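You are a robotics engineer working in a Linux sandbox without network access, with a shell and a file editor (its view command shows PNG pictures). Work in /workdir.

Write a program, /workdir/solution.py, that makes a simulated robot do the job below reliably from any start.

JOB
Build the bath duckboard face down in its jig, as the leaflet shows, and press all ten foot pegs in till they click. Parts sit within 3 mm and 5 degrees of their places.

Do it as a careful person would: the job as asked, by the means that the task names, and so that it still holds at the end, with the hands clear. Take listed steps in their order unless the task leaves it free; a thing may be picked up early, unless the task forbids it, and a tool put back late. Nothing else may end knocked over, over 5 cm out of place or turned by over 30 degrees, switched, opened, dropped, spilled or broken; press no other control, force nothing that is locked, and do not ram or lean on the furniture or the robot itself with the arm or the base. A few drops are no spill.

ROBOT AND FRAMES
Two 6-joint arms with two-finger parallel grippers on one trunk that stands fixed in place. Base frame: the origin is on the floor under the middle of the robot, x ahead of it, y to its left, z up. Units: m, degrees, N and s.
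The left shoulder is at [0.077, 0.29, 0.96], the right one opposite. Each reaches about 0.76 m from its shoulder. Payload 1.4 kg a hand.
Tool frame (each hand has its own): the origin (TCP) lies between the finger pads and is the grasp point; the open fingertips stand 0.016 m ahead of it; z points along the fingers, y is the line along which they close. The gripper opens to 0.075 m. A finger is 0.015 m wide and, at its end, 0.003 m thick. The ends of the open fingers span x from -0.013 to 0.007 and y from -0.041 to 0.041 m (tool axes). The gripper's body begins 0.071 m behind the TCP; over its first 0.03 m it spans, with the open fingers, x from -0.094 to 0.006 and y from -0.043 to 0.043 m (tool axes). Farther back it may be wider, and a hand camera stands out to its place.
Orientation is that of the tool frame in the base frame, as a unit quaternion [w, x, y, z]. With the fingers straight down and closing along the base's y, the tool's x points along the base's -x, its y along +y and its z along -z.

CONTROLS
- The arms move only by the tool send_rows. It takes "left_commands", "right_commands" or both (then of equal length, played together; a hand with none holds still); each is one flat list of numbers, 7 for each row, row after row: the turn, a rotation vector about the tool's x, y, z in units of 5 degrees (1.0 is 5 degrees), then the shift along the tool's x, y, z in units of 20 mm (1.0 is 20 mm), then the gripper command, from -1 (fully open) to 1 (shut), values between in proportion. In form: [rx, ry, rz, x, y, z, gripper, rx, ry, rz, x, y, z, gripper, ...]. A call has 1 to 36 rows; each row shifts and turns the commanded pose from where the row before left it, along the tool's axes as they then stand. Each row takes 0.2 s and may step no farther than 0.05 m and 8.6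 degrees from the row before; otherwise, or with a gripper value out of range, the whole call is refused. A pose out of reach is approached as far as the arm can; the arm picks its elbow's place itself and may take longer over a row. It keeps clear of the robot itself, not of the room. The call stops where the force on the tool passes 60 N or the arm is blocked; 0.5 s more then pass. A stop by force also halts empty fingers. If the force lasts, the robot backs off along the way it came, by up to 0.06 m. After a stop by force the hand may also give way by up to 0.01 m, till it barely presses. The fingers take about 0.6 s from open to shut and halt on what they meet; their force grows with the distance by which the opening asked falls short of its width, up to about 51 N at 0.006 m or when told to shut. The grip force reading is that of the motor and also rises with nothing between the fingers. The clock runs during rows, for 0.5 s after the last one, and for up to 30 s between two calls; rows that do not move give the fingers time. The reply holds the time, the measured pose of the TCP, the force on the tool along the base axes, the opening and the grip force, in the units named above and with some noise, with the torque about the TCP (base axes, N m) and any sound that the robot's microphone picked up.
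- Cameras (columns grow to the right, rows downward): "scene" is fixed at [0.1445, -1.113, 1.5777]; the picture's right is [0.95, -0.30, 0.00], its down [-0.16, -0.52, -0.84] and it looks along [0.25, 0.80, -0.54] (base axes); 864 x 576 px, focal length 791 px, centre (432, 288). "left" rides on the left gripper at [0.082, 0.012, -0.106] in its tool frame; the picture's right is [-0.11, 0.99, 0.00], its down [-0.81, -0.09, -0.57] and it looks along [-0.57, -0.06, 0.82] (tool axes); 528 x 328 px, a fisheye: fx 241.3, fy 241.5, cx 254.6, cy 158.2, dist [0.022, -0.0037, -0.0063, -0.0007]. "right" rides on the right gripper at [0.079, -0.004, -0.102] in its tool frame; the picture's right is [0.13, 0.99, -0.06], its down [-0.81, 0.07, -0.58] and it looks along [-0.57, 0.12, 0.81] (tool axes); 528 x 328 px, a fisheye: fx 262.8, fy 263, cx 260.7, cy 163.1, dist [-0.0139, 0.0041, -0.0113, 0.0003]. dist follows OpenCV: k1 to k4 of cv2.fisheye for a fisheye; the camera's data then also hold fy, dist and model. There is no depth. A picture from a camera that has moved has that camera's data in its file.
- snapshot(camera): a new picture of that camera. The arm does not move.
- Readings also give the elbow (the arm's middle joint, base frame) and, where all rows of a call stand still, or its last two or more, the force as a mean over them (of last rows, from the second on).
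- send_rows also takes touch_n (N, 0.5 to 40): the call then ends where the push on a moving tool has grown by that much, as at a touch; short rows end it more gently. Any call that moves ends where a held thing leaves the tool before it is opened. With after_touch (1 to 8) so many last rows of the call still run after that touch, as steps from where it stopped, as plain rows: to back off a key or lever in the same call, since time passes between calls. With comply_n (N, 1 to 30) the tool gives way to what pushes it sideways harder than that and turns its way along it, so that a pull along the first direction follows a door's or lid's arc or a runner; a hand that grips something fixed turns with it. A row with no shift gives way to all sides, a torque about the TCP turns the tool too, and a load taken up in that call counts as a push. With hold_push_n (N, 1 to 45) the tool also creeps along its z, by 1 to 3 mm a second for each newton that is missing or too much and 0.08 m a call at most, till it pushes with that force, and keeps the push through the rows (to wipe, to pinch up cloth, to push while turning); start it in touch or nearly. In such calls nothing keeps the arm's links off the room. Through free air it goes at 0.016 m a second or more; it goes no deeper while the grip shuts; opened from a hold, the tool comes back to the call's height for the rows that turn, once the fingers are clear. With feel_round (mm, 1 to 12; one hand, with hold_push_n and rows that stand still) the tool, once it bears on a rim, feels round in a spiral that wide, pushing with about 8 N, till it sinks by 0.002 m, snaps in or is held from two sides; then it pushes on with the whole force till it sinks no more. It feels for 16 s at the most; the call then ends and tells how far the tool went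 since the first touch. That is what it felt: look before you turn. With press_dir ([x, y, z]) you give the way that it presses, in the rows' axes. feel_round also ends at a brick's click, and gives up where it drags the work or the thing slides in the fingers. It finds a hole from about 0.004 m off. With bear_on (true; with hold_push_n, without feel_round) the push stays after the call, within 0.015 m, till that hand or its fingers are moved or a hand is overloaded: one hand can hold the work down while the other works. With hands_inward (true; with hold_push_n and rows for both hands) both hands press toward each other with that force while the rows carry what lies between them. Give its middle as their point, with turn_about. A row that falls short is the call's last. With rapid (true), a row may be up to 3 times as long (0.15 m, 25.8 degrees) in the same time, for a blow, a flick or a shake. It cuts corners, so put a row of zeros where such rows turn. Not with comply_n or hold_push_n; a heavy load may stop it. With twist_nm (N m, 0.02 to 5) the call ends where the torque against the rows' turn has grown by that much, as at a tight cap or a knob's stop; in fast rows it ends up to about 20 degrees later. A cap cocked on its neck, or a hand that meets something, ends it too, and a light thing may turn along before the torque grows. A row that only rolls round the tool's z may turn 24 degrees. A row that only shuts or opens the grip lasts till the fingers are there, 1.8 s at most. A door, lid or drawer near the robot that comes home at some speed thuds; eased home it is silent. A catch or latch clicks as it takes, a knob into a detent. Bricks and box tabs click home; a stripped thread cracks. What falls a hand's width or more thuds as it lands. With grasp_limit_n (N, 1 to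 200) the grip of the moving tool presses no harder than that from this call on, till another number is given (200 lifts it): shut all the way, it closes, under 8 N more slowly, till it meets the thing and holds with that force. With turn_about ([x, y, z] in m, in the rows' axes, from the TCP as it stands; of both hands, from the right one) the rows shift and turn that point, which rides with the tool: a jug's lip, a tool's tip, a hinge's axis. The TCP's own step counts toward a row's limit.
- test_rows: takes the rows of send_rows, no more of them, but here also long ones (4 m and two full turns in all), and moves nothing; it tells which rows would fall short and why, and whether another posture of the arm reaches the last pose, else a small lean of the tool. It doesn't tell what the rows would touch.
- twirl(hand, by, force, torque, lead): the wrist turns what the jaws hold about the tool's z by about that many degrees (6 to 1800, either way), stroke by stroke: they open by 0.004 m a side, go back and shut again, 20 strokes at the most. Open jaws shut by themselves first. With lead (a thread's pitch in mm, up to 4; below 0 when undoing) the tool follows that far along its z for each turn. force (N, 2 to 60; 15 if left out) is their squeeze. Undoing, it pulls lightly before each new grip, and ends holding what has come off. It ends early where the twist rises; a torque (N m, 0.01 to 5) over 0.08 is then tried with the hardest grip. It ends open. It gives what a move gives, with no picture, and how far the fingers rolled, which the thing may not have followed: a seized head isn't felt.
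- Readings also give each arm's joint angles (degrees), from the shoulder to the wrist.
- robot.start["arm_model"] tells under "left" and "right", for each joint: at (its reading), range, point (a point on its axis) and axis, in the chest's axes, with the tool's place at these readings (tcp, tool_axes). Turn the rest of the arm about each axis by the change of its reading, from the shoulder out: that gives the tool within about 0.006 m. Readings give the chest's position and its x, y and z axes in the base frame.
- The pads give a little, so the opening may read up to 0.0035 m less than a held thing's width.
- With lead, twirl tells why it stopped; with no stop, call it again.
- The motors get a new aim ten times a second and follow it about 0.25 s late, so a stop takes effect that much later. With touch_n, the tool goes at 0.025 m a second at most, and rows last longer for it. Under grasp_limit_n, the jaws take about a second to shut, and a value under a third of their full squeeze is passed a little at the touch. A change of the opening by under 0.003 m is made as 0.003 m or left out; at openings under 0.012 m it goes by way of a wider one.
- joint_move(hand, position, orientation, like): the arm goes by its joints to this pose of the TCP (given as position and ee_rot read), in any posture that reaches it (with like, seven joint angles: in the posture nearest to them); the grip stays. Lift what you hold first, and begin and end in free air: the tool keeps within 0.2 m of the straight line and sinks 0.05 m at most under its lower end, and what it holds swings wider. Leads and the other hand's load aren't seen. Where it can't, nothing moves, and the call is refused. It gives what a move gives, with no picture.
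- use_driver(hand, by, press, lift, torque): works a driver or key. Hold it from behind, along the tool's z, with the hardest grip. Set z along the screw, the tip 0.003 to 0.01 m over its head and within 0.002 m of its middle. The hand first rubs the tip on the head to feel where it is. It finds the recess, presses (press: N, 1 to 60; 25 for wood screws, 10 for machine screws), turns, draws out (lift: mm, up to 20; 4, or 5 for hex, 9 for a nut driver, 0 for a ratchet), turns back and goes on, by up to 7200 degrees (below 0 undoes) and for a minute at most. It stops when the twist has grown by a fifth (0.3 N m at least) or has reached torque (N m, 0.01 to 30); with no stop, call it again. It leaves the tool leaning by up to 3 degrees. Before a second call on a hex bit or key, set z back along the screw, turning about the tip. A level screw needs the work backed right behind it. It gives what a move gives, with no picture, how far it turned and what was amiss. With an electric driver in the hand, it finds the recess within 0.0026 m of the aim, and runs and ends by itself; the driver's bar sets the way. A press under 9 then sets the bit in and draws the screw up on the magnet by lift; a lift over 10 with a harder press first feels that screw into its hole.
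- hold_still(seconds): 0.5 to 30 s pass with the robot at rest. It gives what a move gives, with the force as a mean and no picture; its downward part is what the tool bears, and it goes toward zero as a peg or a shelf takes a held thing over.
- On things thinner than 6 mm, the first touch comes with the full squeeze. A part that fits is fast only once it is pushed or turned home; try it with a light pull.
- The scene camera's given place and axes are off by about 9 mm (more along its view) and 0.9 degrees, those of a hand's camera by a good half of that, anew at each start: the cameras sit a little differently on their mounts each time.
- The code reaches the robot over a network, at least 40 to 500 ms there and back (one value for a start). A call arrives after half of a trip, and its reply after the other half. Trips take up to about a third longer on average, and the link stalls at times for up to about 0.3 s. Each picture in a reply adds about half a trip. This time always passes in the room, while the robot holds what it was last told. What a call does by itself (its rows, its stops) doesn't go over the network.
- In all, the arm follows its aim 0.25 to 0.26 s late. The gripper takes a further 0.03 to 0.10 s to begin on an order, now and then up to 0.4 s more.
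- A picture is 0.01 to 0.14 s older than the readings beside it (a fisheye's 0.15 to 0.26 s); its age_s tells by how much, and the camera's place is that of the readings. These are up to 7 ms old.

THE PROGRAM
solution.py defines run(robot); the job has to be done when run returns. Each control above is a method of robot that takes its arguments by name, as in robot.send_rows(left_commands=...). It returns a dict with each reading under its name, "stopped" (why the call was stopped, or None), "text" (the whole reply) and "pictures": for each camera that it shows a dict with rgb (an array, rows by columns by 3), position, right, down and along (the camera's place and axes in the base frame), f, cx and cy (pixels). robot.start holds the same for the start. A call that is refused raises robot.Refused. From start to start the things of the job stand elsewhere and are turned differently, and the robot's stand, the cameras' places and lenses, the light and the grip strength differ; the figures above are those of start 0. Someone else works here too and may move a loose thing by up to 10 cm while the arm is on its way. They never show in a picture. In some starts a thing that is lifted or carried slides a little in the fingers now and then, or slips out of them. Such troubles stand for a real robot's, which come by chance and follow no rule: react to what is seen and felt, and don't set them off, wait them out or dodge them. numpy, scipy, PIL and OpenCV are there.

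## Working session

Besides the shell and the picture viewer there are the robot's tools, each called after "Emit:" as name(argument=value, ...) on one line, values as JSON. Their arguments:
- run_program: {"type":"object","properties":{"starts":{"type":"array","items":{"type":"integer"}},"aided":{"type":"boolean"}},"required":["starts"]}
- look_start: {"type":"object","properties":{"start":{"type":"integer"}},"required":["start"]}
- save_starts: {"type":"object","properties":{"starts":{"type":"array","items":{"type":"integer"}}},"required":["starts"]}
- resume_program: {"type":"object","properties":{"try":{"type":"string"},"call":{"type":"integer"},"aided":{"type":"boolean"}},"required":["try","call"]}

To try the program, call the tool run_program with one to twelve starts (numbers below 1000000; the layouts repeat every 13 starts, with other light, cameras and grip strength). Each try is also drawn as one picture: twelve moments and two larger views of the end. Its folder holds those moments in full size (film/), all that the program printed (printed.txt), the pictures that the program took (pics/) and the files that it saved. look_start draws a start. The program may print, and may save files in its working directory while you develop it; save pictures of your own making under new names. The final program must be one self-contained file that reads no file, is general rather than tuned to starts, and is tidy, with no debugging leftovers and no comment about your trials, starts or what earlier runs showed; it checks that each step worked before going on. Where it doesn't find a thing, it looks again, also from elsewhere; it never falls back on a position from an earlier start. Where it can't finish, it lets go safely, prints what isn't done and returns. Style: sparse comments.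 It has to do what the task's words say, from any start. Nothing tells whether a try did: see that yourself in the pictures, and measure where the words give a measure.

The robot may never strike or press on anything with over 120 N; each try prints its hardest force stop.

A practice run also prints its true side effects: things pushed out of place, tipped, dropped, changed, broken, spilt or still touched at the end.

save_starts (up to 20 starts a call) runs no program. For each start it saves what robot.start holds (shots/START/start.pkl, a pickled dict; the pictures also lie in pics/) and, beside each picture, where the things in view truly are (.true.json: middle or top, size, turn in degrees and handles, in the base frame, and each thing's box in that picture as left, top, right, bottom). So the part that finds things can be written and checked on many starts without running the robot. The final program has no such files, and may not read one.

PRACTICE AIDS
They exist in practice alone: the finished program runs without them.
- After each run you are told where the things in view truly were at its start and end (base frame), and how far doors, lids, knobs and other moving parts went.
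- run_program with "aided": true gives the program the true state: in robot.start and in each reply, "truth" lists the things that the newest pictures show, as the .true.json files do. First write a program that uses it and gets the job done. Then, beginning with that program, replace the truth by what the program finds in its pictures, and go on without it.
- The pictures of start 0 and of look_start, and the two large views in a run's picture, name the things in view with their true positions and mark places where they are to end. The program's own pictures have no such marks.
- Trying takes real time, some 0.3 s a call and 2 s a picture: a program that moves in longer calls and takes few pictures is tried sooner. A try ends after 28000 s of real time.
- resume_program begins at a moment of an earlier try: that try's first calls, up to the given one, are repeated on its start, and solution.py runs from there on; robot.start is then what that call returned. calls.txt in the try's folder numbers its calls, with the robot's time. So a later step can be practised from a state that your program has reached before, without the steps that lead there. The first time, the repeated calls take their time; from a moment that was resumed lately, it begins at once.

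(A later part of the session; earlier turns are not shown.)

```bash
cd /workdir && wc -l src/*.py && cat build.sh
```

```text
   129 src/arm.py
   101 src/belief.py
    55 src/cam.py
    62 src/debug.py
   190 src/find.py
    85 src/fit.py
   221 src/job.py
   128 src/kin.py
    22 src/main.py
    61 src/old_fit.py
    80 src/old_pegs.py
   335 src/pegs.py
    90 src/plan.py
   139 src/shapes.py
   230 src/world.py
    12 src/x1.py
    38 src/x10.py
    12 src/x11.py
    31 src/x12.py
    29 src/x13.py
    32 src/x14.py
    31 src/x2.py
    21 src/x3.py
    21 src/x4.py
    18 src/x5.py
    16 src/x6.py
    21 src/x7.py
    49 src/x8.py
    15 src/x9.py
    47 src/x_probe.py
  2321 total
#!/bin/bash
# build.sh [extra]: development build (with notes); see final.sh for the clean one
cd /workdir; cat src/{kin,cam,shapes,fit,find,belief,arm,plan,world,job,pegs}.py $1 src/debug.py > solution.py; python -c "import ast;ast.parse(open('solution.py').read())"
```

```bash
cd /workdir && cat src/kin.py src/arm.py
```

```text
import collections
import contextlib
import copy
import itertools

import cv2
import numpy as np
from numpy.linalg import inv, norm
from scipy import ndimage
from scipy.optimize import linear_sum_assignment
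from scipy.sparse import csgraph
from scipy.spatial.transform import Rotation

UP = np.array([0.0, 0.0, 1.0])
DEG = np.pi / 180
BASES = {"left": np.array([0.06, 0.3, 0.96]), "right": np.array([0.06, -0.3, 0.96])}
LINKS = np.array([0.02, 0.264, 0.25224, 0.074])
CRANK = -13.76 * DEG
TOOL = np.array([0.044, 0.0, 0.1663])
LOWEST = np.array([-140, -80, 20, -87, -85, -116]) * DEG
HIGHEST = np.array([140, 116, 170, 87, 85, 116]) * DEG


def unit(v):
    return v / norm(v, axis=-1, keepdims=True)


def rot(vector):
    return cv2.Rodrigues(np.asarray(vector, float))[0]


def rotvec(matrix):
    return Rotation.from_matrix(matrix).as_rotvec()


def wrap(angle, period=2 * np.pi):
    return (angle + period / 2) % period - period / 2


def heading(yaw):
    return np.array([np.cos(yaw), np.sin(yaw), 0.0])


def pose(R, p):
    T = np.zeros(np.broadcast_shapes(np.shape(R)[:-2], np.shape(p)[:-1]) + (4, 4))
    T[..., :3, :3], T[..., :3, 3], T[..., 3, 3] = R, p, 1
    return T


def apply(T, points):
    return np.asarray(points) @ np.swapaxes(T[..., :3, :3], -1, -2) + (T[:3, 3] if T.ndim == 2 else T[..., None, :3, 3])


def nudge(step):
    return pose(rot(step[:3]), step[3:6])


def six(T):
    return np.r_[rotvec(T[:3, :3]), T[:3, 3]]


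def shift(vector):
    return pose(np.eye(3), vector)


def yaw_of(T):
    return np.arctan2(T[1, 0], T[0, 0])


def about(axis, angle):
    """Turns about a base axis (0, 1 or 2), for one angle or an array of them."""
    angle = np.asarray(angle, float)
    i, j = (axis + 1) % 3, (axis + 2) % 3
    R = np.zeros(angle.shape + (3, 3))
    R[..., axis, axis] = 1
    R[..., i, i] = R[..., j, j] = np.cos(angle)
    R[..., j, i], R[..., i, j] = np.sin(angle), -np.sin(angle)
    return R


def tool_axes(yaw, tilt=0.0, lean=0.0):
    """Fingers down, then tilted ahead about their closing line, then leant to the left."""
    return about(2, yaw) @ about(0, lean) @ about(1, np.pi - np.asarray(tilt))


def joints_at(side, q):
    """Shoulder, elbow and the two wrist points."""
    out = heading(q[0])
    angles = np.array([np.pi / 2, q[1], q[1] + q[2] + CRANK, q[1] + q[2] + q[3]])[:, None]
    return BASES[side] + np.cumsum(LINKS[:, None] * (np.sin(angles) * out + np.cos(angles) * UP), 0)


def forward(side, q):
    R = about(2, q[0]) @ about(1, q[1] + q[2] + q[3]) @ about(0, -q[4]) @ about(2, q[5])
    return pose(R, joints_at(side, q)[3] + R @ TOOL)


def inverse(side, T):
    """Joint angles for one tool pose or many."""
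    R = T[..., :3, :3]
    wrist = T[..., :3, 3] - R @ TOOL - BASES[side]
    yaw = np.arctan2(wrist[..., 1], wrist[..., 0])
    local = about(2, -yaw) @ R
    pitch = np.arctan2(local[..., 0, 2], local[..., 2, 2]) % (2 * np.pi)
    r = np.hypot(wrist[..., 0], wrist[..., 1]) - LINKS[0] - LINKS[3] * np.sin(pitch)
    z = wrist[..., 2] - LINKS[3] * np.cos(pitch)
    upper, fore = LINKS[1:3]
    bend = np.arccos(np.clip((r * r + z * z - upper ** 2 - fore ** 2) / (2 * upper * fore), -1, 1))
    lift = np.arctan2(r, z) - np.arctan2(fore * np.sin(bend), upper + fore * np.cos(bend))
    return np.stack([yaw, lift, bend - CRANK, pitch - lift - bend + CRANK, np.arcsin(np.clip(local[..., 1, 2], -1, 1)),
                     np.arctan2(local[..., 1, 0], local[..., 1, 1])], -1)


def jacobian(side, q, point=(0, 0, 0)):
    """Shift of a tool point (rows 0-2) and turn (rows 3-5) per joint, in base axes."""
    T, (shoulder, elbow, wrist, flange) = forward(side, q), joints_at(side, q)
    across = heading(q[0] + np.pi / 2)
    axes = np.array([UP, across, across, across, np.cross(unit(flange - wrist), across), T[:3, 2]])
    pivots = np.array([BASES[side], shoulder, elbow, wrist, flange, flange])
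    return np.r_[np.cross(axes, apply(T, point) - pivots).T, axes.T]


def levers(q):
    """Lever of the hand's weight about each joint."""
    upper, fore, hand = np.moveaxis(np.cumsum(q[..., 1:4], -1), -1, 0)
    wrist = 0.14 * np.sin(hand)
    elbow = wrist + LINKS[2] * np.sin(fore + CRANK)
    return np.stack([0 * hand, elbow + LINKS[1] * np.sin(upper), elbow, wrist, 0.07 * np.sin(q[..., 4]), 0 * hand], -1)


OPEN = 0.075
STIFFNESS = np.array([80, 80, 80, 20, 20, 20])
DITHER = np.array([0.52, 0.85, -0.72, 0.6, -0.55, 0.4]) * DEG
FRICTION = np.array([0.25, 1.0, 0.45, 0.35, 0.5, 0.3]) * DEG
FADE = np.linspace(2.5, 0.9, 10)
LONGEST_LEAD = 0.228  # with the command farther ahead, the robot takes the arm for blocked
PADS = np.array([0.001, 0, 0.011])


class Failure(Exception):
    """A step did not work out."""


class Arm:
    """Moves one arm by true poses. A fading dither frees its joints from their friction."""

    def __init__(self, robot, side, belief):
        self.robot, self.side, self.belief = robot, side, belief
        self.q, self.bias, self.way = np.zeros(6), np.zeros(6), np.zeros(6)
        self.read(robot.start)
        self.aim = forward(side, self.q)
        self.opening, self.goal = OPEN, self.q
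        self.held, self.hold, self.adrift = None, None, False

    @property
    def T(self):
        return self.belief.hand(self.side, self.q, self.way)

    def motors(self, T):
        return self.belief.motors(self.side, T)

    def read(self, reply):
        angles = np.delete(reply[self.side + "_joint angles"], 2) - [0, 0, 0, 0, 90, 0]
        q = angles * DEG * ([-1, 1, 1, 1, 1, -1] if self.side == "left" else [1, 1, 1, 1, -1, 1])
        T, turn = forward(self.side, q), Rotation.from_quat(np.roll(reply[self.side + "_ee_rot"], -1))
        error = np.r_[reply[self.side + "_position"] - T[:3, 3], rotvec(turn.as_matrix() @ T[:3, :3].T), np.zeros(6)]
        weight = np.repeat([8, 1, 1.3], [3, 3, 6])
        q += np.linalg.lstsq(np.r_[jacobian(self.side, q), np.eye(6)] * weight[:, None], error * weight, rcond=None)[0]
        self.belief.moved(self.side, np.abs(q - self.q).max())
        self.q, self.width, self.reply = q, reply[self.side + "_grip_width"], reply

    def send(self, commands, **options):
        """Plays joint commands as rows; returns all that the replies said."""
        rows, said = [], ""
        for q in commands:
            goal = forward(self.side, np.clip(q, LOWEST - 2 * DEG, HIGHEST + 2 * DEG))
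            step = six(inv(self.aim) @ goal)
            for left in range(int(max(norm(step[:3]) / (8.4 * DEG), norm(step[3:]) / 0.048)) + 1, 0, -1):
                step = six(inv(self.aim) @ goal) / left
                self.aim = self.aim @ nudge(step)
                rows.append([*step[:3] / (5 * DEG), *step[3:] / 0.02, 1 - 2 * self.opening / OPEN])
        for first in range(0, len(rows), 36):
            self.read(self.robot.send_rows(**{self.side + "_commands": np.ravel(rows[first:first + 36]).tolist()}, **options))
            said += self.reply["text"]
            if self.reply["stopped"]:
                note("STOP", self.reply["stopped"])
                self.aim, self.goal, self.adrift = forward(self.side, self.q), self.q, True
                raise Failure(self.reply["stopped"])
        return said

    def resync(self):
        """Makes the commanded pose, which a stop leaves in doubt, a known one again."""
        T, self.adrift = forward(self.side, self.q), False
        with contextlib.suppress(self.robot.Refused):
            self.read(self.robot.joint_move(hand=self.side, position=T[:3, 3].tolist(),
                                            orientation=np.roll(Rotation.from_matrix(T[:3, :3]).as_quat(), 1).tolist()))
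            self.aim, self.goal = T, self.q

    def follow(self, path, shake=0.0, fade=True, load=0.0):
        """Runs along motor angles, with a dither on the way and one that fades at the end."""
        sizes = np.r_[np.full(len(path), shake), FADE if fade else [], 0]
        path = np.r_[path, [path[-1]] * (len(sizes) - len(path))]
        self.goal = path[-1]
        said = self.send(path - self.bias + load + np.outer(sizes * (-1) ** np.arange(len(sizes))[::-1], DITHER))
        self.way = np.tanh((self.goal + load - self.q) / (0.3 * DEG)) * (not fade)
        return said

    def line(self, poses, pace):
        start, path = self.belief.hand(self.side, self.goal), []
        for T in poses:
            step = six(inv(start) @ T)
            count = int(max(norm(step[3:]), 0.15 * norm(step[:3])) / pace) + 1
            path += [start @ nudge(step * k / count) for k in range(1, count + 1)]
            start = T
        return self.motors(np.array(path))

    def glide(self, *poses, pace=0.004, fade=True, push=0.0):
        """Goes through poses in straight lines, bearing down by push newtons."""
        return self.follow(self.line(poses, pace), 1.9, fade, self.load(-push * UP))

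    def slide(self, T, pace=0.003):
        """Goes straight without a dither, the commands ahead by the joints' friction."""
        path = self.line([T], pace)
        self.way, self.goal = np.tanh((path[-1] - self.goal) / (0.15 * DEG)), path[-1]
        self.send(path - self.bias + FRICTION * self.way)

    def learn(self, gain):
        """In free air, takes note of how far the joints hang off their commands."""
        self.bias += gain * np.clip(self.q - self.goal, -DEG, DEG)

    def settle(self, T):
        self.glide(T, pace=0.006)
        self.learn(0.3)

    def rise(self, height, pace=0.006):
        self.goal = self.q
        self.glide(self.T, shift(height * UP) @ self.T, pace=pace, fade=False)

    def lift(self, height):
        self.goal = self.q
        self.slide(shift(height * UP) @ self.T, 0.005)

    def bear(self, T, forces, shake=1.9):
        """Presses down at a pose, by each force for one row."""
        self.goal, lead = self.motors(T), self.load(-UP, PADS)
        most = max(force for force in range(50) if norm((forward(self.side, self.goal + force * lead)
                                                         - forward(self.side, self.goal))[:3, 3]) < LONGEST_LEAD)
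        sizes = np.r_[shake * (-1) ** np.arange(len(forces) - 1), 0]
        return self.send(self.goal - self.bias + np.outer(np.minimum(forces, most), lead) + np.outer(sizes, DITHER))

    def load(self, force, point=(0, 0, 0)):
        """The lead of the commands that makes a tool point push with this force."""
        return jacobian(self.side, self.q, point)[:3].T @ force / STIFFNESS

    def grip(self, opening, limit=200):
        self.opening = opening
        return self.send([inverse(self.side, self.aim)] * (2 if opening else 5), grasp_limit_n=limit)
```

```bash
cd /workdir && cat src/belief.py src/plan.py src/world.py
```

```text
class Belief:
    """Kalman estimate of the parts' scale, the jig's place and the errors of the arms and cameras."""

    def __init__(self, scene_pose):
        mm = 0.001
        spreads = {"scale": [0.04], "level": [0.015], "jig": [0.1] * 3,
                   "scene": [0.7 * DEG] * 3 + [6 * mm, 6 * mm, 12 * mm]}
        for side in BASES:
            spreads.update({(side, "base"): np.r_[np.array([0.25, 0.2, 0.1]) * DEG, 2.5 * mm, 2.5 * mm, 1.5 * mm],
                            (side, "joints"): np.array([0.7, 0.8, 0.5, 2, 1.6, 3]) * DEG,
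                            (side, "sag"): np.array([0.01, 0.6, 0.8, 1.3, 1.5, 0.01]) * DEG,
                            (side, "play"): np.full(6, 0.1 * DEG),
                            (side, "tool"): [0.25 * DEG] * 3 + [0.5 * mm, 0.4 * mm, 1.0 * mm],
                            (side, "drift"): np.array([0.12, 0.08, 0.1, 0.2, 0.2, 0.2]) * DEG})
        ends = np.cumsum([len(s) for s in spreads.values()])
        self.index = {key: np.arange(end - len(s), end) for (key, s), end in zip(spreads.items(), ends)}
        self.spread = np.concatenate(list(spreads.values()))
        self.x, self.P = np.zeros(ends[-1]), np.diag(self.spread ** 2)
        self.x[:2] = 0.97, 0.745
        stoop = np.zeros(ends[-1])
        for side in BASES:
            self.x[self.index[side, "sag"]] = np.array([0, 0.9, 1.0, 2.5, -5.2, 0]) * DEG
            self.x[self.index[side, "tool"][3:]] = -0.9 * mm, 0, -1.5 * mm
            stoop[self.index[side, "base"][1]] = 0.8 * DEG  # the trunk's pitch, which both arms share
        self.x -= stoop
        self.P += np.outer(stoop, stoop)
        self.scene_pose, self.mounts = scene_pose, {}

    @property
    def scale(self):
        return self.x[0]

    @property
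    def level(self):
        """Height of the mat's top."""
        return self.x[1]

    def hand(self, side, q, way=0.0, x=None):
        """True tool pose at motor angles q, when the joints last moved the given way."""
        x = self.x if x is None else x
        base, joints, sag, play, tool, drift = (x[self.index[side, key]] for key in
                                                ("base", "joints", "sag", "play", "tool", "drift"))
        T = forward(side, q + joints + sag * levers(q) - play * way + drift)
        T[:3, 3] -= BASES[side]
        return pose(rot(base[:3]), base[3:] + BASES[side]) @ T @ nudge(tool)

    def motors(self, side, T):
        """Motor angles for one true tool pose or many."""
        base, joints, sag, tool, drift = (self.x[self.index[side, key]] for key in ("base", "joints", "sag", "tool", "drift"))
        q = inverse(side, shift(BASES[side]) @ inv(pose(rot(base[:3]), base[3:] + BASES[side])) @ T @ inv(nudge(tool)))
        q = q - joints - drift
        return q - sag * levers(q - sag * levers(q))

    def camera(self, name, state, x=None):
        x = self.x if x is None else x
        if name == "scene":
            return self.scene_pose @ nudge(x[self.index["scene"]])
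        return self.hand(name, *state, x) @ self.mounts[name]

    def jig(self, x=None):
        scale, level, px, py, yaw = (self.x if x is None else x)[:5]
        return pose(about(2, yaw), [px, py, level + scale * PLATE])

    def put_jig(self, T):
        k = self.index["jig"]
        self.x[k] = T[0, 3], T[1, 3], self.x[k[2]] + wrap(yaw_of(T) - self.x[k[2]], np.pi)
        self.P[k], self.P[:, k] = 0, 0
        self.loosen_jig(0.015)

    def loosen_jig(self, distance):
        k = self.index["jig"]
        self.P[k, k] += np.array([distance, distance, distance / 0.2]) ** 2

    def moved(self, side, travel):
        k, keep = self.index[side, "drift"], np.exp(-0.1 - travel / (25 * DEG))
        self.x[k] *= keep
        self.P[k] *= keep
        self.P[:, k] *= keep
        self.P[k, k] += (1 - keep ** 2) * self.spread[k] ** 2

    def expect(self, camera, state):
        """How each unknown shifts the jig as that camera sees it, and the doubt that follows."""
        frame = inv(self.jig()) @ self.camera(camera, state)
        H = np.zeros((6, len(self.x)))
        for key, index in self.index.items():
            if key in ("scale", "level", "jig", camera) or key[0] == camera:
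                for k in index:
                    x = self.x.copy()
                    x[k] += 1e-5
                    seen = inv(self.camera(camera, state, x)) @ self.jig(x)
                    seen[:3, 3] *= self.x[0] / x[0]
                    H[:, k] = six(frame @ seen) / 1e-5
        return H, H @ self.P @ H.T + covariance([0.12, 0.12, 0.05, 0.2, 0.2, 0.4])

    def update(self, H, doubt, found):
        gain = self.P @ H.T
        self.x = self.x + gain @ np.linalg.solve(doubt, found.step)
        self.P = self.P - gain @ np.linalg.solve(found.information @ doubt + np.eye(6), found.information) @ gain.T
        self.P = (self.P + self.P.T) / 2


class Thing:
    def __init__(self, kind, shape, T):
        self.kind, self.shape, self.T = kind, shape, T
        self.doubt, self.sure = None, True

    @property
    def place(self):
        return self.T[:3, 3]

    def lumps(self):
        """Short convex pieces that together cover it."""
        pieces = []
        for box in self.shape.boxes:
            count = int(box[3] / 0.012) + 1
            pieces += [apply(self.T, box[:3] + box[3:] * ([2 * k + 1 - count, 0, 0] + CORNERS) / [count, 1, 1])
                       for k in range(count)]
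        return pieces


def solid(size, T):
    shape = Shape()
    shape.box([0, 0, 0], size, ANY, 1.0)
    return Thing("furniture", shape.done(), T)


def hand_balls(width):
    """Points (tool frame) with radii that outline the hand, its camera and its wrist."""
    balls = []
    for z in (16, 12, 7, 2, -4, -11, -20, -30, -41, -52):
        back, thick = np.interp(-z, [-16, 11, 52], [-6, -30, -68]), np.interp(-z, [-16, 11, 52], [3, 7.7, 24.5])
        for x, y in itertools.product(np.linspace(7, back, 3 if z > 5 else 5), (0, thick)):
            balls += [[x, side * (500 * width + y), z, 0 if z > 0 else 2] for side in (-1, 1)]
    balls += [[x, y, -73, 7] for x in (-92, -45, 4) for y in np.linspace(-45, 45, 7)]
    balls += [[79, y, -120, 22] for y in (-6, 14)] + [[40, 0, -135, 12], [-44, 0, -120, 45], [-44, 0, -190, 50]]
    return np.array(balls) / 1000


def clearance(poses, balls, things, floor):
    """Least distance of the balls from the things and the floor, for each pose."""
    points = apply(poses, balls[:, :3])
    gaps = np.minimum(points[..., 2] - floor, 0.1)
    for thing in things:
        local = apply(inv(thing.T), points)
        near = (np.abs(local) < (np.abs(thing.shape.boxes[:, :3]) + thing.shape.boxes[:, 3:]).max(0) + 0.07).all(-1)
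        gaps[near] = np.minimum(gaps[near], thing.shape.distance(local[near]))
    return (gaps - balls[:, 3]).min(-1, initial=0.1)


def strain(arm, poses, lift=0.04):
    """A cost that grows near the joints' limits, at these poses and just above them."""
    room = np.inf
    for q in (arm.motors(poses), arm.motors(shift(lift * UP) @ poses)):
        room = np.minimum(room, np.minimum(q - LOWEST, HIGHEST - q))
    cost = (np.maximum(1 - room / (np.array([10, 10, 22, 10, 15, 15]) * DEG), 0) ** 2).sum(-1)
    return np.where(room.min(-1) > 1.5 * DEG, 2 * cost, np.inf)


def crowding(gap, wanted=0.003):
    return np.where(gap > -0.0015, 3 * np.maximum(1 - gap / wanted, 0) ** 2, np.inf)


def cheapest(costs, extra):
    """Index and cost of the best choice; the dear extra cost is worked out only as far as needed."""
    order = np.argsort(costs)[:np.isfinite(costs).sum()]
    best, least = None, np.inf
    for first in range(0, min(len(order), 3000), 100):
        some = order[first:first + 100]
        if costs[some[0]] >= least:
            break
        total = costs[some] + extra(some)
        if total.min() < least:
            best, least = some[total.argmin()], total.min()
    return best, least


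def choices(*axes):
    return [axis.ravel() for axis in np.meshgrid(*axes, indexing="ij")]


def fingertips(width):
    return np.array([[x, side * width / 2, 0.016] for x in (-0.005, 0.007) for side in (-1, 1)])


def tips_at(R, middle, lowest, width):
    """Tool poses with the pads' ends over a point and the lowest fingertip corner at a height."""
    T = pose(R, middle - R @ PADS)
    T[..., 2, 3] = lowest - (R[..., 2, :] @ fingertips(width).T).min(-1)
    return T


class Bench:
    """The two arms, what they know of the things on the table, and how they get about and look."""

    def __init__(self, robot):
        self.robot = robot
        self.belief = Belief(View(robot.start["pictures"]["scene"]).T)
        self.arms = [Arm(robot, side, self.belief) for side in BASES]
        for arm in self.arms:
            self.belief.mounts[arm.side] = inv(arm.aim) @ View(robot.start["pictures"][arm.side]).T
        self.things = [solid([0.34, 0.86, 0.12], shift([0, 0, 0.81]))]
        self.jig = self.block = None

    @property
    def scale(self):
        return self.belief.scale

    @property
    def level(self):
        return self.belief.level

    def all_of(self, *kinds):
        return [thing for thing in self.things if thing.kind in kinds]

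    def forget(self, stale):
        self.things = [thing for thing in self.things if thing not in stale]

    def nearest(self, point):
        return min(self.arms, key=lambda arm: norm(point - BASES[arm.side]))

    def gap(self, poses, width, skip=(), floor=None):
        things = [thing for thing in self.things if thing not in skip]
        return clearance(poses, hand_balls(width), things, self.level if floor is None else floor)

    def swing(self, arm, q, fade=False):
        """Goes to motor angles along an arch that clears the things."""
        if arm.adrift:
            arm.resync()
        balls = hand_balls(arm.width)
        if arm.held:
            load = np.concatenate(Thing("load", arm.held.shape, arm.hold).lumps())
            balls = np.r_[balls, np.c_[load, np.zeros(len(load))]]
        things = [thing for thing in self.things if thing is not arm.held]
        best = None
        for arch, fold in ((0, 0), (4, 0), (8, 0), (14, 0), (14, 12), (22, 22), (35, 35), (25, 0)):
            detour = np.array([0, -arch, fold, 0, 0, 0]) * DEG
            count = int(norm((np.abs(q - arm.goal) + 2 * np.abs(detour)) * [2, 2, 1.5, 1, 1, 1]) / (7 * DEG)) + 3
            t = (1 - np.cos(np.linspace(0, np.pi, min(count, 33))))[:, None] / 2
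            path = arm.goal + t * (q - arm.goal) + detour * np.abs(np.sin(np.pi * t)) ** 0.7
            gaps = clearance(np.array([self.belief.hand(arm.side, step) for step in path]), balls, things, self.level)
            short = (np.minimum(0.035, np.minimum(gaps[0] + 0.04 * t, gaps[-1] + 0.04 * (1 - t)))[:, 0] - gaps).max()
            if best is None or short < best[0]:
                best = short, path
            if short < 0.004:
                break
        arm.follow(best[1][1:], fade=fade)

    def rest(self, arm, turn=60):
        return np.array([turn if arm.side == "left" else -turn, 0, 95, 80, 0, 0]) * DEG

    def park(self, arm, turn=60):
        if np.abs(arm.goal - self.rest(arm, turn)).max() > 3 * DEG:
            self.swing(arm, self.rest(arm, turn))

    def travel(self, arm, T):
        for other in self.arms:
            if other is not arm:
                self.park(other)
        self.swing(arm, arm.motors(T), fade=True)
        arm.learn(0.55)

    def arm_lumps(self, side, q):
        T, ball = self.belief.hand(side, q), unit(np.r_[CORNERS, np.eye(3), -np.eye(3)])
        chain = [BASES[side] - 0.08 * UP, *joints_at(side, q), apply(T, [-0.04, 0, -0.07])]
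        lumps = [np.r_[a + 0.055 * ball, b + 0.055 * ball] for a, b in zip(chain, chain[1:])]
        return lumps + [np.r_[chain[-1] + 0.07 * ball, apply(T, hand_balls(OPEN)[:, :3]), apply(T, [0.08, 0, -0.12] + 0.03 * ball)]]

    def picture(self, name):
        return View(self.robot.snapshot(camera=name)["pictures"][name])

    def locate(self, view, arm=None, state=None, width=None, count=600):
        """Masks the robot in a view, and corrects the camera's pose by the jig where that shows."""
        name = arm.side if arm else "scene"
        state = state or (arm and (arm.q, arm.way))
        view.T = self.belief.camera(name, state)
        lumps = [lump for other in self.arms if other is not arm for lump in self.arm_lumps(other.side, other.q)]
        if arm:
            lumps += [apply(self.belief.hand(name, *state), lump) for lump in hand_lumps(width or arm.width)]
            if arm.held:
                arm.held.T = arm.T @ arm.hold
        view = view.without(lumps)
        view.on_jig = None
        if self.jig:
            H, doubt = self.belief.expect(name, state)
            found = search(view, self.jig.shape, self.jig.T, doubt, self.all_of("slat", "batten", "peg"), count)
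            view.on_jig = found.support > 0.6 and found.count > 35
            note("  jig", name, found.support, found.count, found.step * U6, (found.step @ inv(doubt) @ found.step))
            if view.on_jig:
                self.belief.update(H, doubt, found)
                self.follow_jig()
                view.T = self.belief.camera(name, state)
        keep(self, view)
        return view

    def follow_jig(self):
        before = self.jig.T
        riders = [thing for thing in self.all_of("slat", "batten", "peg") if self.in_jig(thing)]
        self.jig.T, self.jig.shape = self.belief.jig(), jig_shape(self.scale)
        for thing in riders:
            thing.T = self.jig.T @ inv(before) @ thing.T

    def in_jig(self, thing):
        return (np.abs(apply(inv(self.jig.T), thing.place)) < [0.12, 0.11, 0.07]).all()

    def look(self, arm):
        return self.locate(self.picture(arm.side), arm)

    def viewpoint(self, arm, point, distance, yaw=None):
        """A tool pose from which the hand's camera looks down on a point, clear of the fingers."""
        turn, tilt, lean, squint = choices(np.arange(-180, 180, 10) * DEG, np.arange(-30, 41, 5) * DEG,
                                           np.arange(-40, 41, 10) * DEG, np.array([0, -25, 25] if distance < 0.2 else [0]) * DEG)
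        R, ray = tool_axes(turn, tilt, lean), about(0, squint) @ about(1, -20 * DEG) @ UP
        ray = (R @ ray[..., None])[..., 0]
        for reach in distance + np.arange(0, 0.25, 0.03):
            poses = pose(R, point - R @ self.belief.mounts[arm.side][:3, 3] - reach * ray)
            costs = 3 * np.arccos(np.clip(-ray[:, 2], -1, 1)) ** 2 + 0.3 * (np.abs(lean) + np.abs(squint) + strain(arm, poses, 0))
            costs += 0.1 * np.abs(arm.motors(poses) - arm.q).max(1) if yaw is None else 0.6 * np.abs(wrap(turn - yaw))
            best, _ = cheapest(costs, lambda some: np.where(self.gap(poses[some], OPEN, floor=self.level + 0.04) > 0.02, 0, np.inf))
            if best is not None:
                return poses[best]
        raise Failure("no place to look from")

    def look_at(self, arm, point, distance=0.24, yaw=None):
        self.travel(arm, self.viewpoint(arm, point, distance, yaw))
        return self.look(arm)

    def refit(self, view, thing, spread, least=0.6):
        others = [other for other in self.all_of("jig", "block", "slat", "batten", "peg") if other is not thing]
        found = search(view, thing.shape, thing.T, spread, others, 300)
        note("  refit", thing.kind, found.support, found.count, found.step * U6)
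        if found.support > least and found.count > 15:
            thing.T = found.T
        return thing.T is found.T

    def see_held(self, arm, *spreads):
        view = self.look(arm)
        arm.held.T = arm.T @ arm.hold
        if arm.width < 0.002:
            raise Failure("it is no longer in the hand")
        if any(self.refit(view, arm.held, spread, 0.65) for spread in spreads):
            arm.hold = inv(arm.T) @ arm.held.T
        return view

    def let_go(self, arm, room=0.007):
        arm.held = None
        arm.grip(min(arm.width + room, OPEN))
        arm.rise(max(0.01, self.level + 0.08 - arm.T[2, 3]))

    def overviews(self):
        """Scene pictures, with the arms turned out of the way first one way and then others."""
        probe = View(self.robot.start["pictures"]["scene"])
        area = probe.project(np.mgrid[0.28:0.7:0.03, -0.5:0.65:0.03, self.level:self.level + 0.01].reshape(3, -1).T)
        turns, weight = (60, 40, 80, 100, 20, 0), np.ones(len(area))
        hidden = [np.array([sample(probe.without(self.arm_lumps(arm.side, self.rest(arm, turn))).usable, area) < 0.5
                            for turn in turns]) for arm in self.arms]
        for _ in range(2):
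            picks = [(masks @ weight + 2 * np.arange(len(turns))).argmin() for masks in hidden]
            for arm, pick in zip(self.arms, picks):
                self.park(arm, turns[pick])
            weight += 20 * (hidden[0][picks[0]] | hidden[1][picks[1]])
            yield self.locate(self.picture("scene"))

    def views(self):
        """Ever more pictures of the whole table: the scene camera's, then the hands'."""
        yield from self.overviews()
        for x, y in itertools.product((0.52, 0.36), (0.1, 0.3, 0.5, -0.1, -0.3, -0.45)):
            with contextlib.suppress(Failure):
                yield self.look_at(self.arms[y < 0], np.array([x, y, self.level]), 0.33)

    def seek_jig(self):
        for view in self.views():
            found = find_jig(view, self.level, self.scale)
            if found.support > 0.65 and found.count > 120:
                if not self.jig:
                    self.jig = Thing("jig", None, found.T)
                    self.things.append(self.jig)
                self.belief.put_jig(pose(found.T[:3, :3], view.on_level(found.T[:3, 3], self.level + PLATE)))
                self.follow_jig()
                self.locate(self.picture("scene"))
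                return
        raise Failure("the jig was not found")

    def calibrate(self, arm):
        """Finds where the hand's camera sits by the fingers, and the arm's errors by the jig."""
        outward = np.arctan2(*(self.jig.place - BASES[arm.side])[1::-1])
        shots = []
        for opening, distance, turn in ((0.075, 0.30, 0), (0.048, 0.25, -70), (0.021, 0.22, 0), (0.036, 0.25, 70)):
            arm.opening = opening
            self.travel(arm, self.viewpoint(arm, self.jig.place, distance, outward + turn * DEG))
            shots.append((self.picture(arm.side), (arm.q, arm.way), arm.width))
        for view, _, _ in shots:
            view.T = self.belief.mounts[arm.side]
        doubt = covariance([0.4, 0.4, 0.4, 5, 4, 5])
        guesses = [search(view, finger_shape(width), np.eye(4), doubt, count=3000).T for view, _, width in shots]
        T = max(guesses, key=lambda guess: sum(fit(view, finger_shape(width), guess, doubt / 100, reaches=(2,)).count
                                               for view, _, width in shots))
        fits = [fit(view, finger_shape(width), np.eye(4), doubt, reaches=(3, 2, 2), step=six(T)) for view, _, width in shots]
        step = np.linalg.solve(inv(doubt) + sum(found.information for found in fits),
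                               sum((found.information + inv(doubt)) @ found.step for found in fits))
        note("mount", arm.side, step * U6, [found.support for found in fits])
        self.belief.mounts[arm.side] = inv(nudge(step)) @ self.belief.mounts[arm.side]
        if sum(self.locate(view, arm, state, width, 6000).on_jig for view, state, width in shots) < 2:
            raise Failure("the jig was not seen from the hand")
        poses = self.far_poses(arm, shots[0][0])
        for _ in range(min(3, len(poses))):
            self.travel(arm, max(poses, key=lambda T: np.linalg.det(self.belief.expect(arm.side, (arm.motors(T), 0))[1])))
            self.look(arm)

    def far_poses(self, arm, view):
        """Tool poses from all over the arm's range in which its camera has the jig in view."""
        def shown(T):
            view.T = T @ self.belief.mounts[arm.side]
            return len(trace(view, self.jig.shape, self.jig.T)[0])

        x, y, yaw, tilt = choices(np.arange(-0.27, 0.01, 0.09), np.arange(-0.36, 0.25, 0.12), np.arange(0, 360, 30) * DEG,
                                  np.array([-35, 15, 55]) * DEG)
        poses = pose(tool_axes(yaw, tilt), self.jig.place + np.c_[x, y, 0 * x + 0.11])
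        poses = poses[(strain(arm, poses) < 1) & (np.abs(arm.motors(poses)[:, 0]) < 55 * DEG)]
        return [T for T in poses[self.gap(poses, OPEN, floor=self.level + 0.04) > 0.02] if shown(T) > 150]
```

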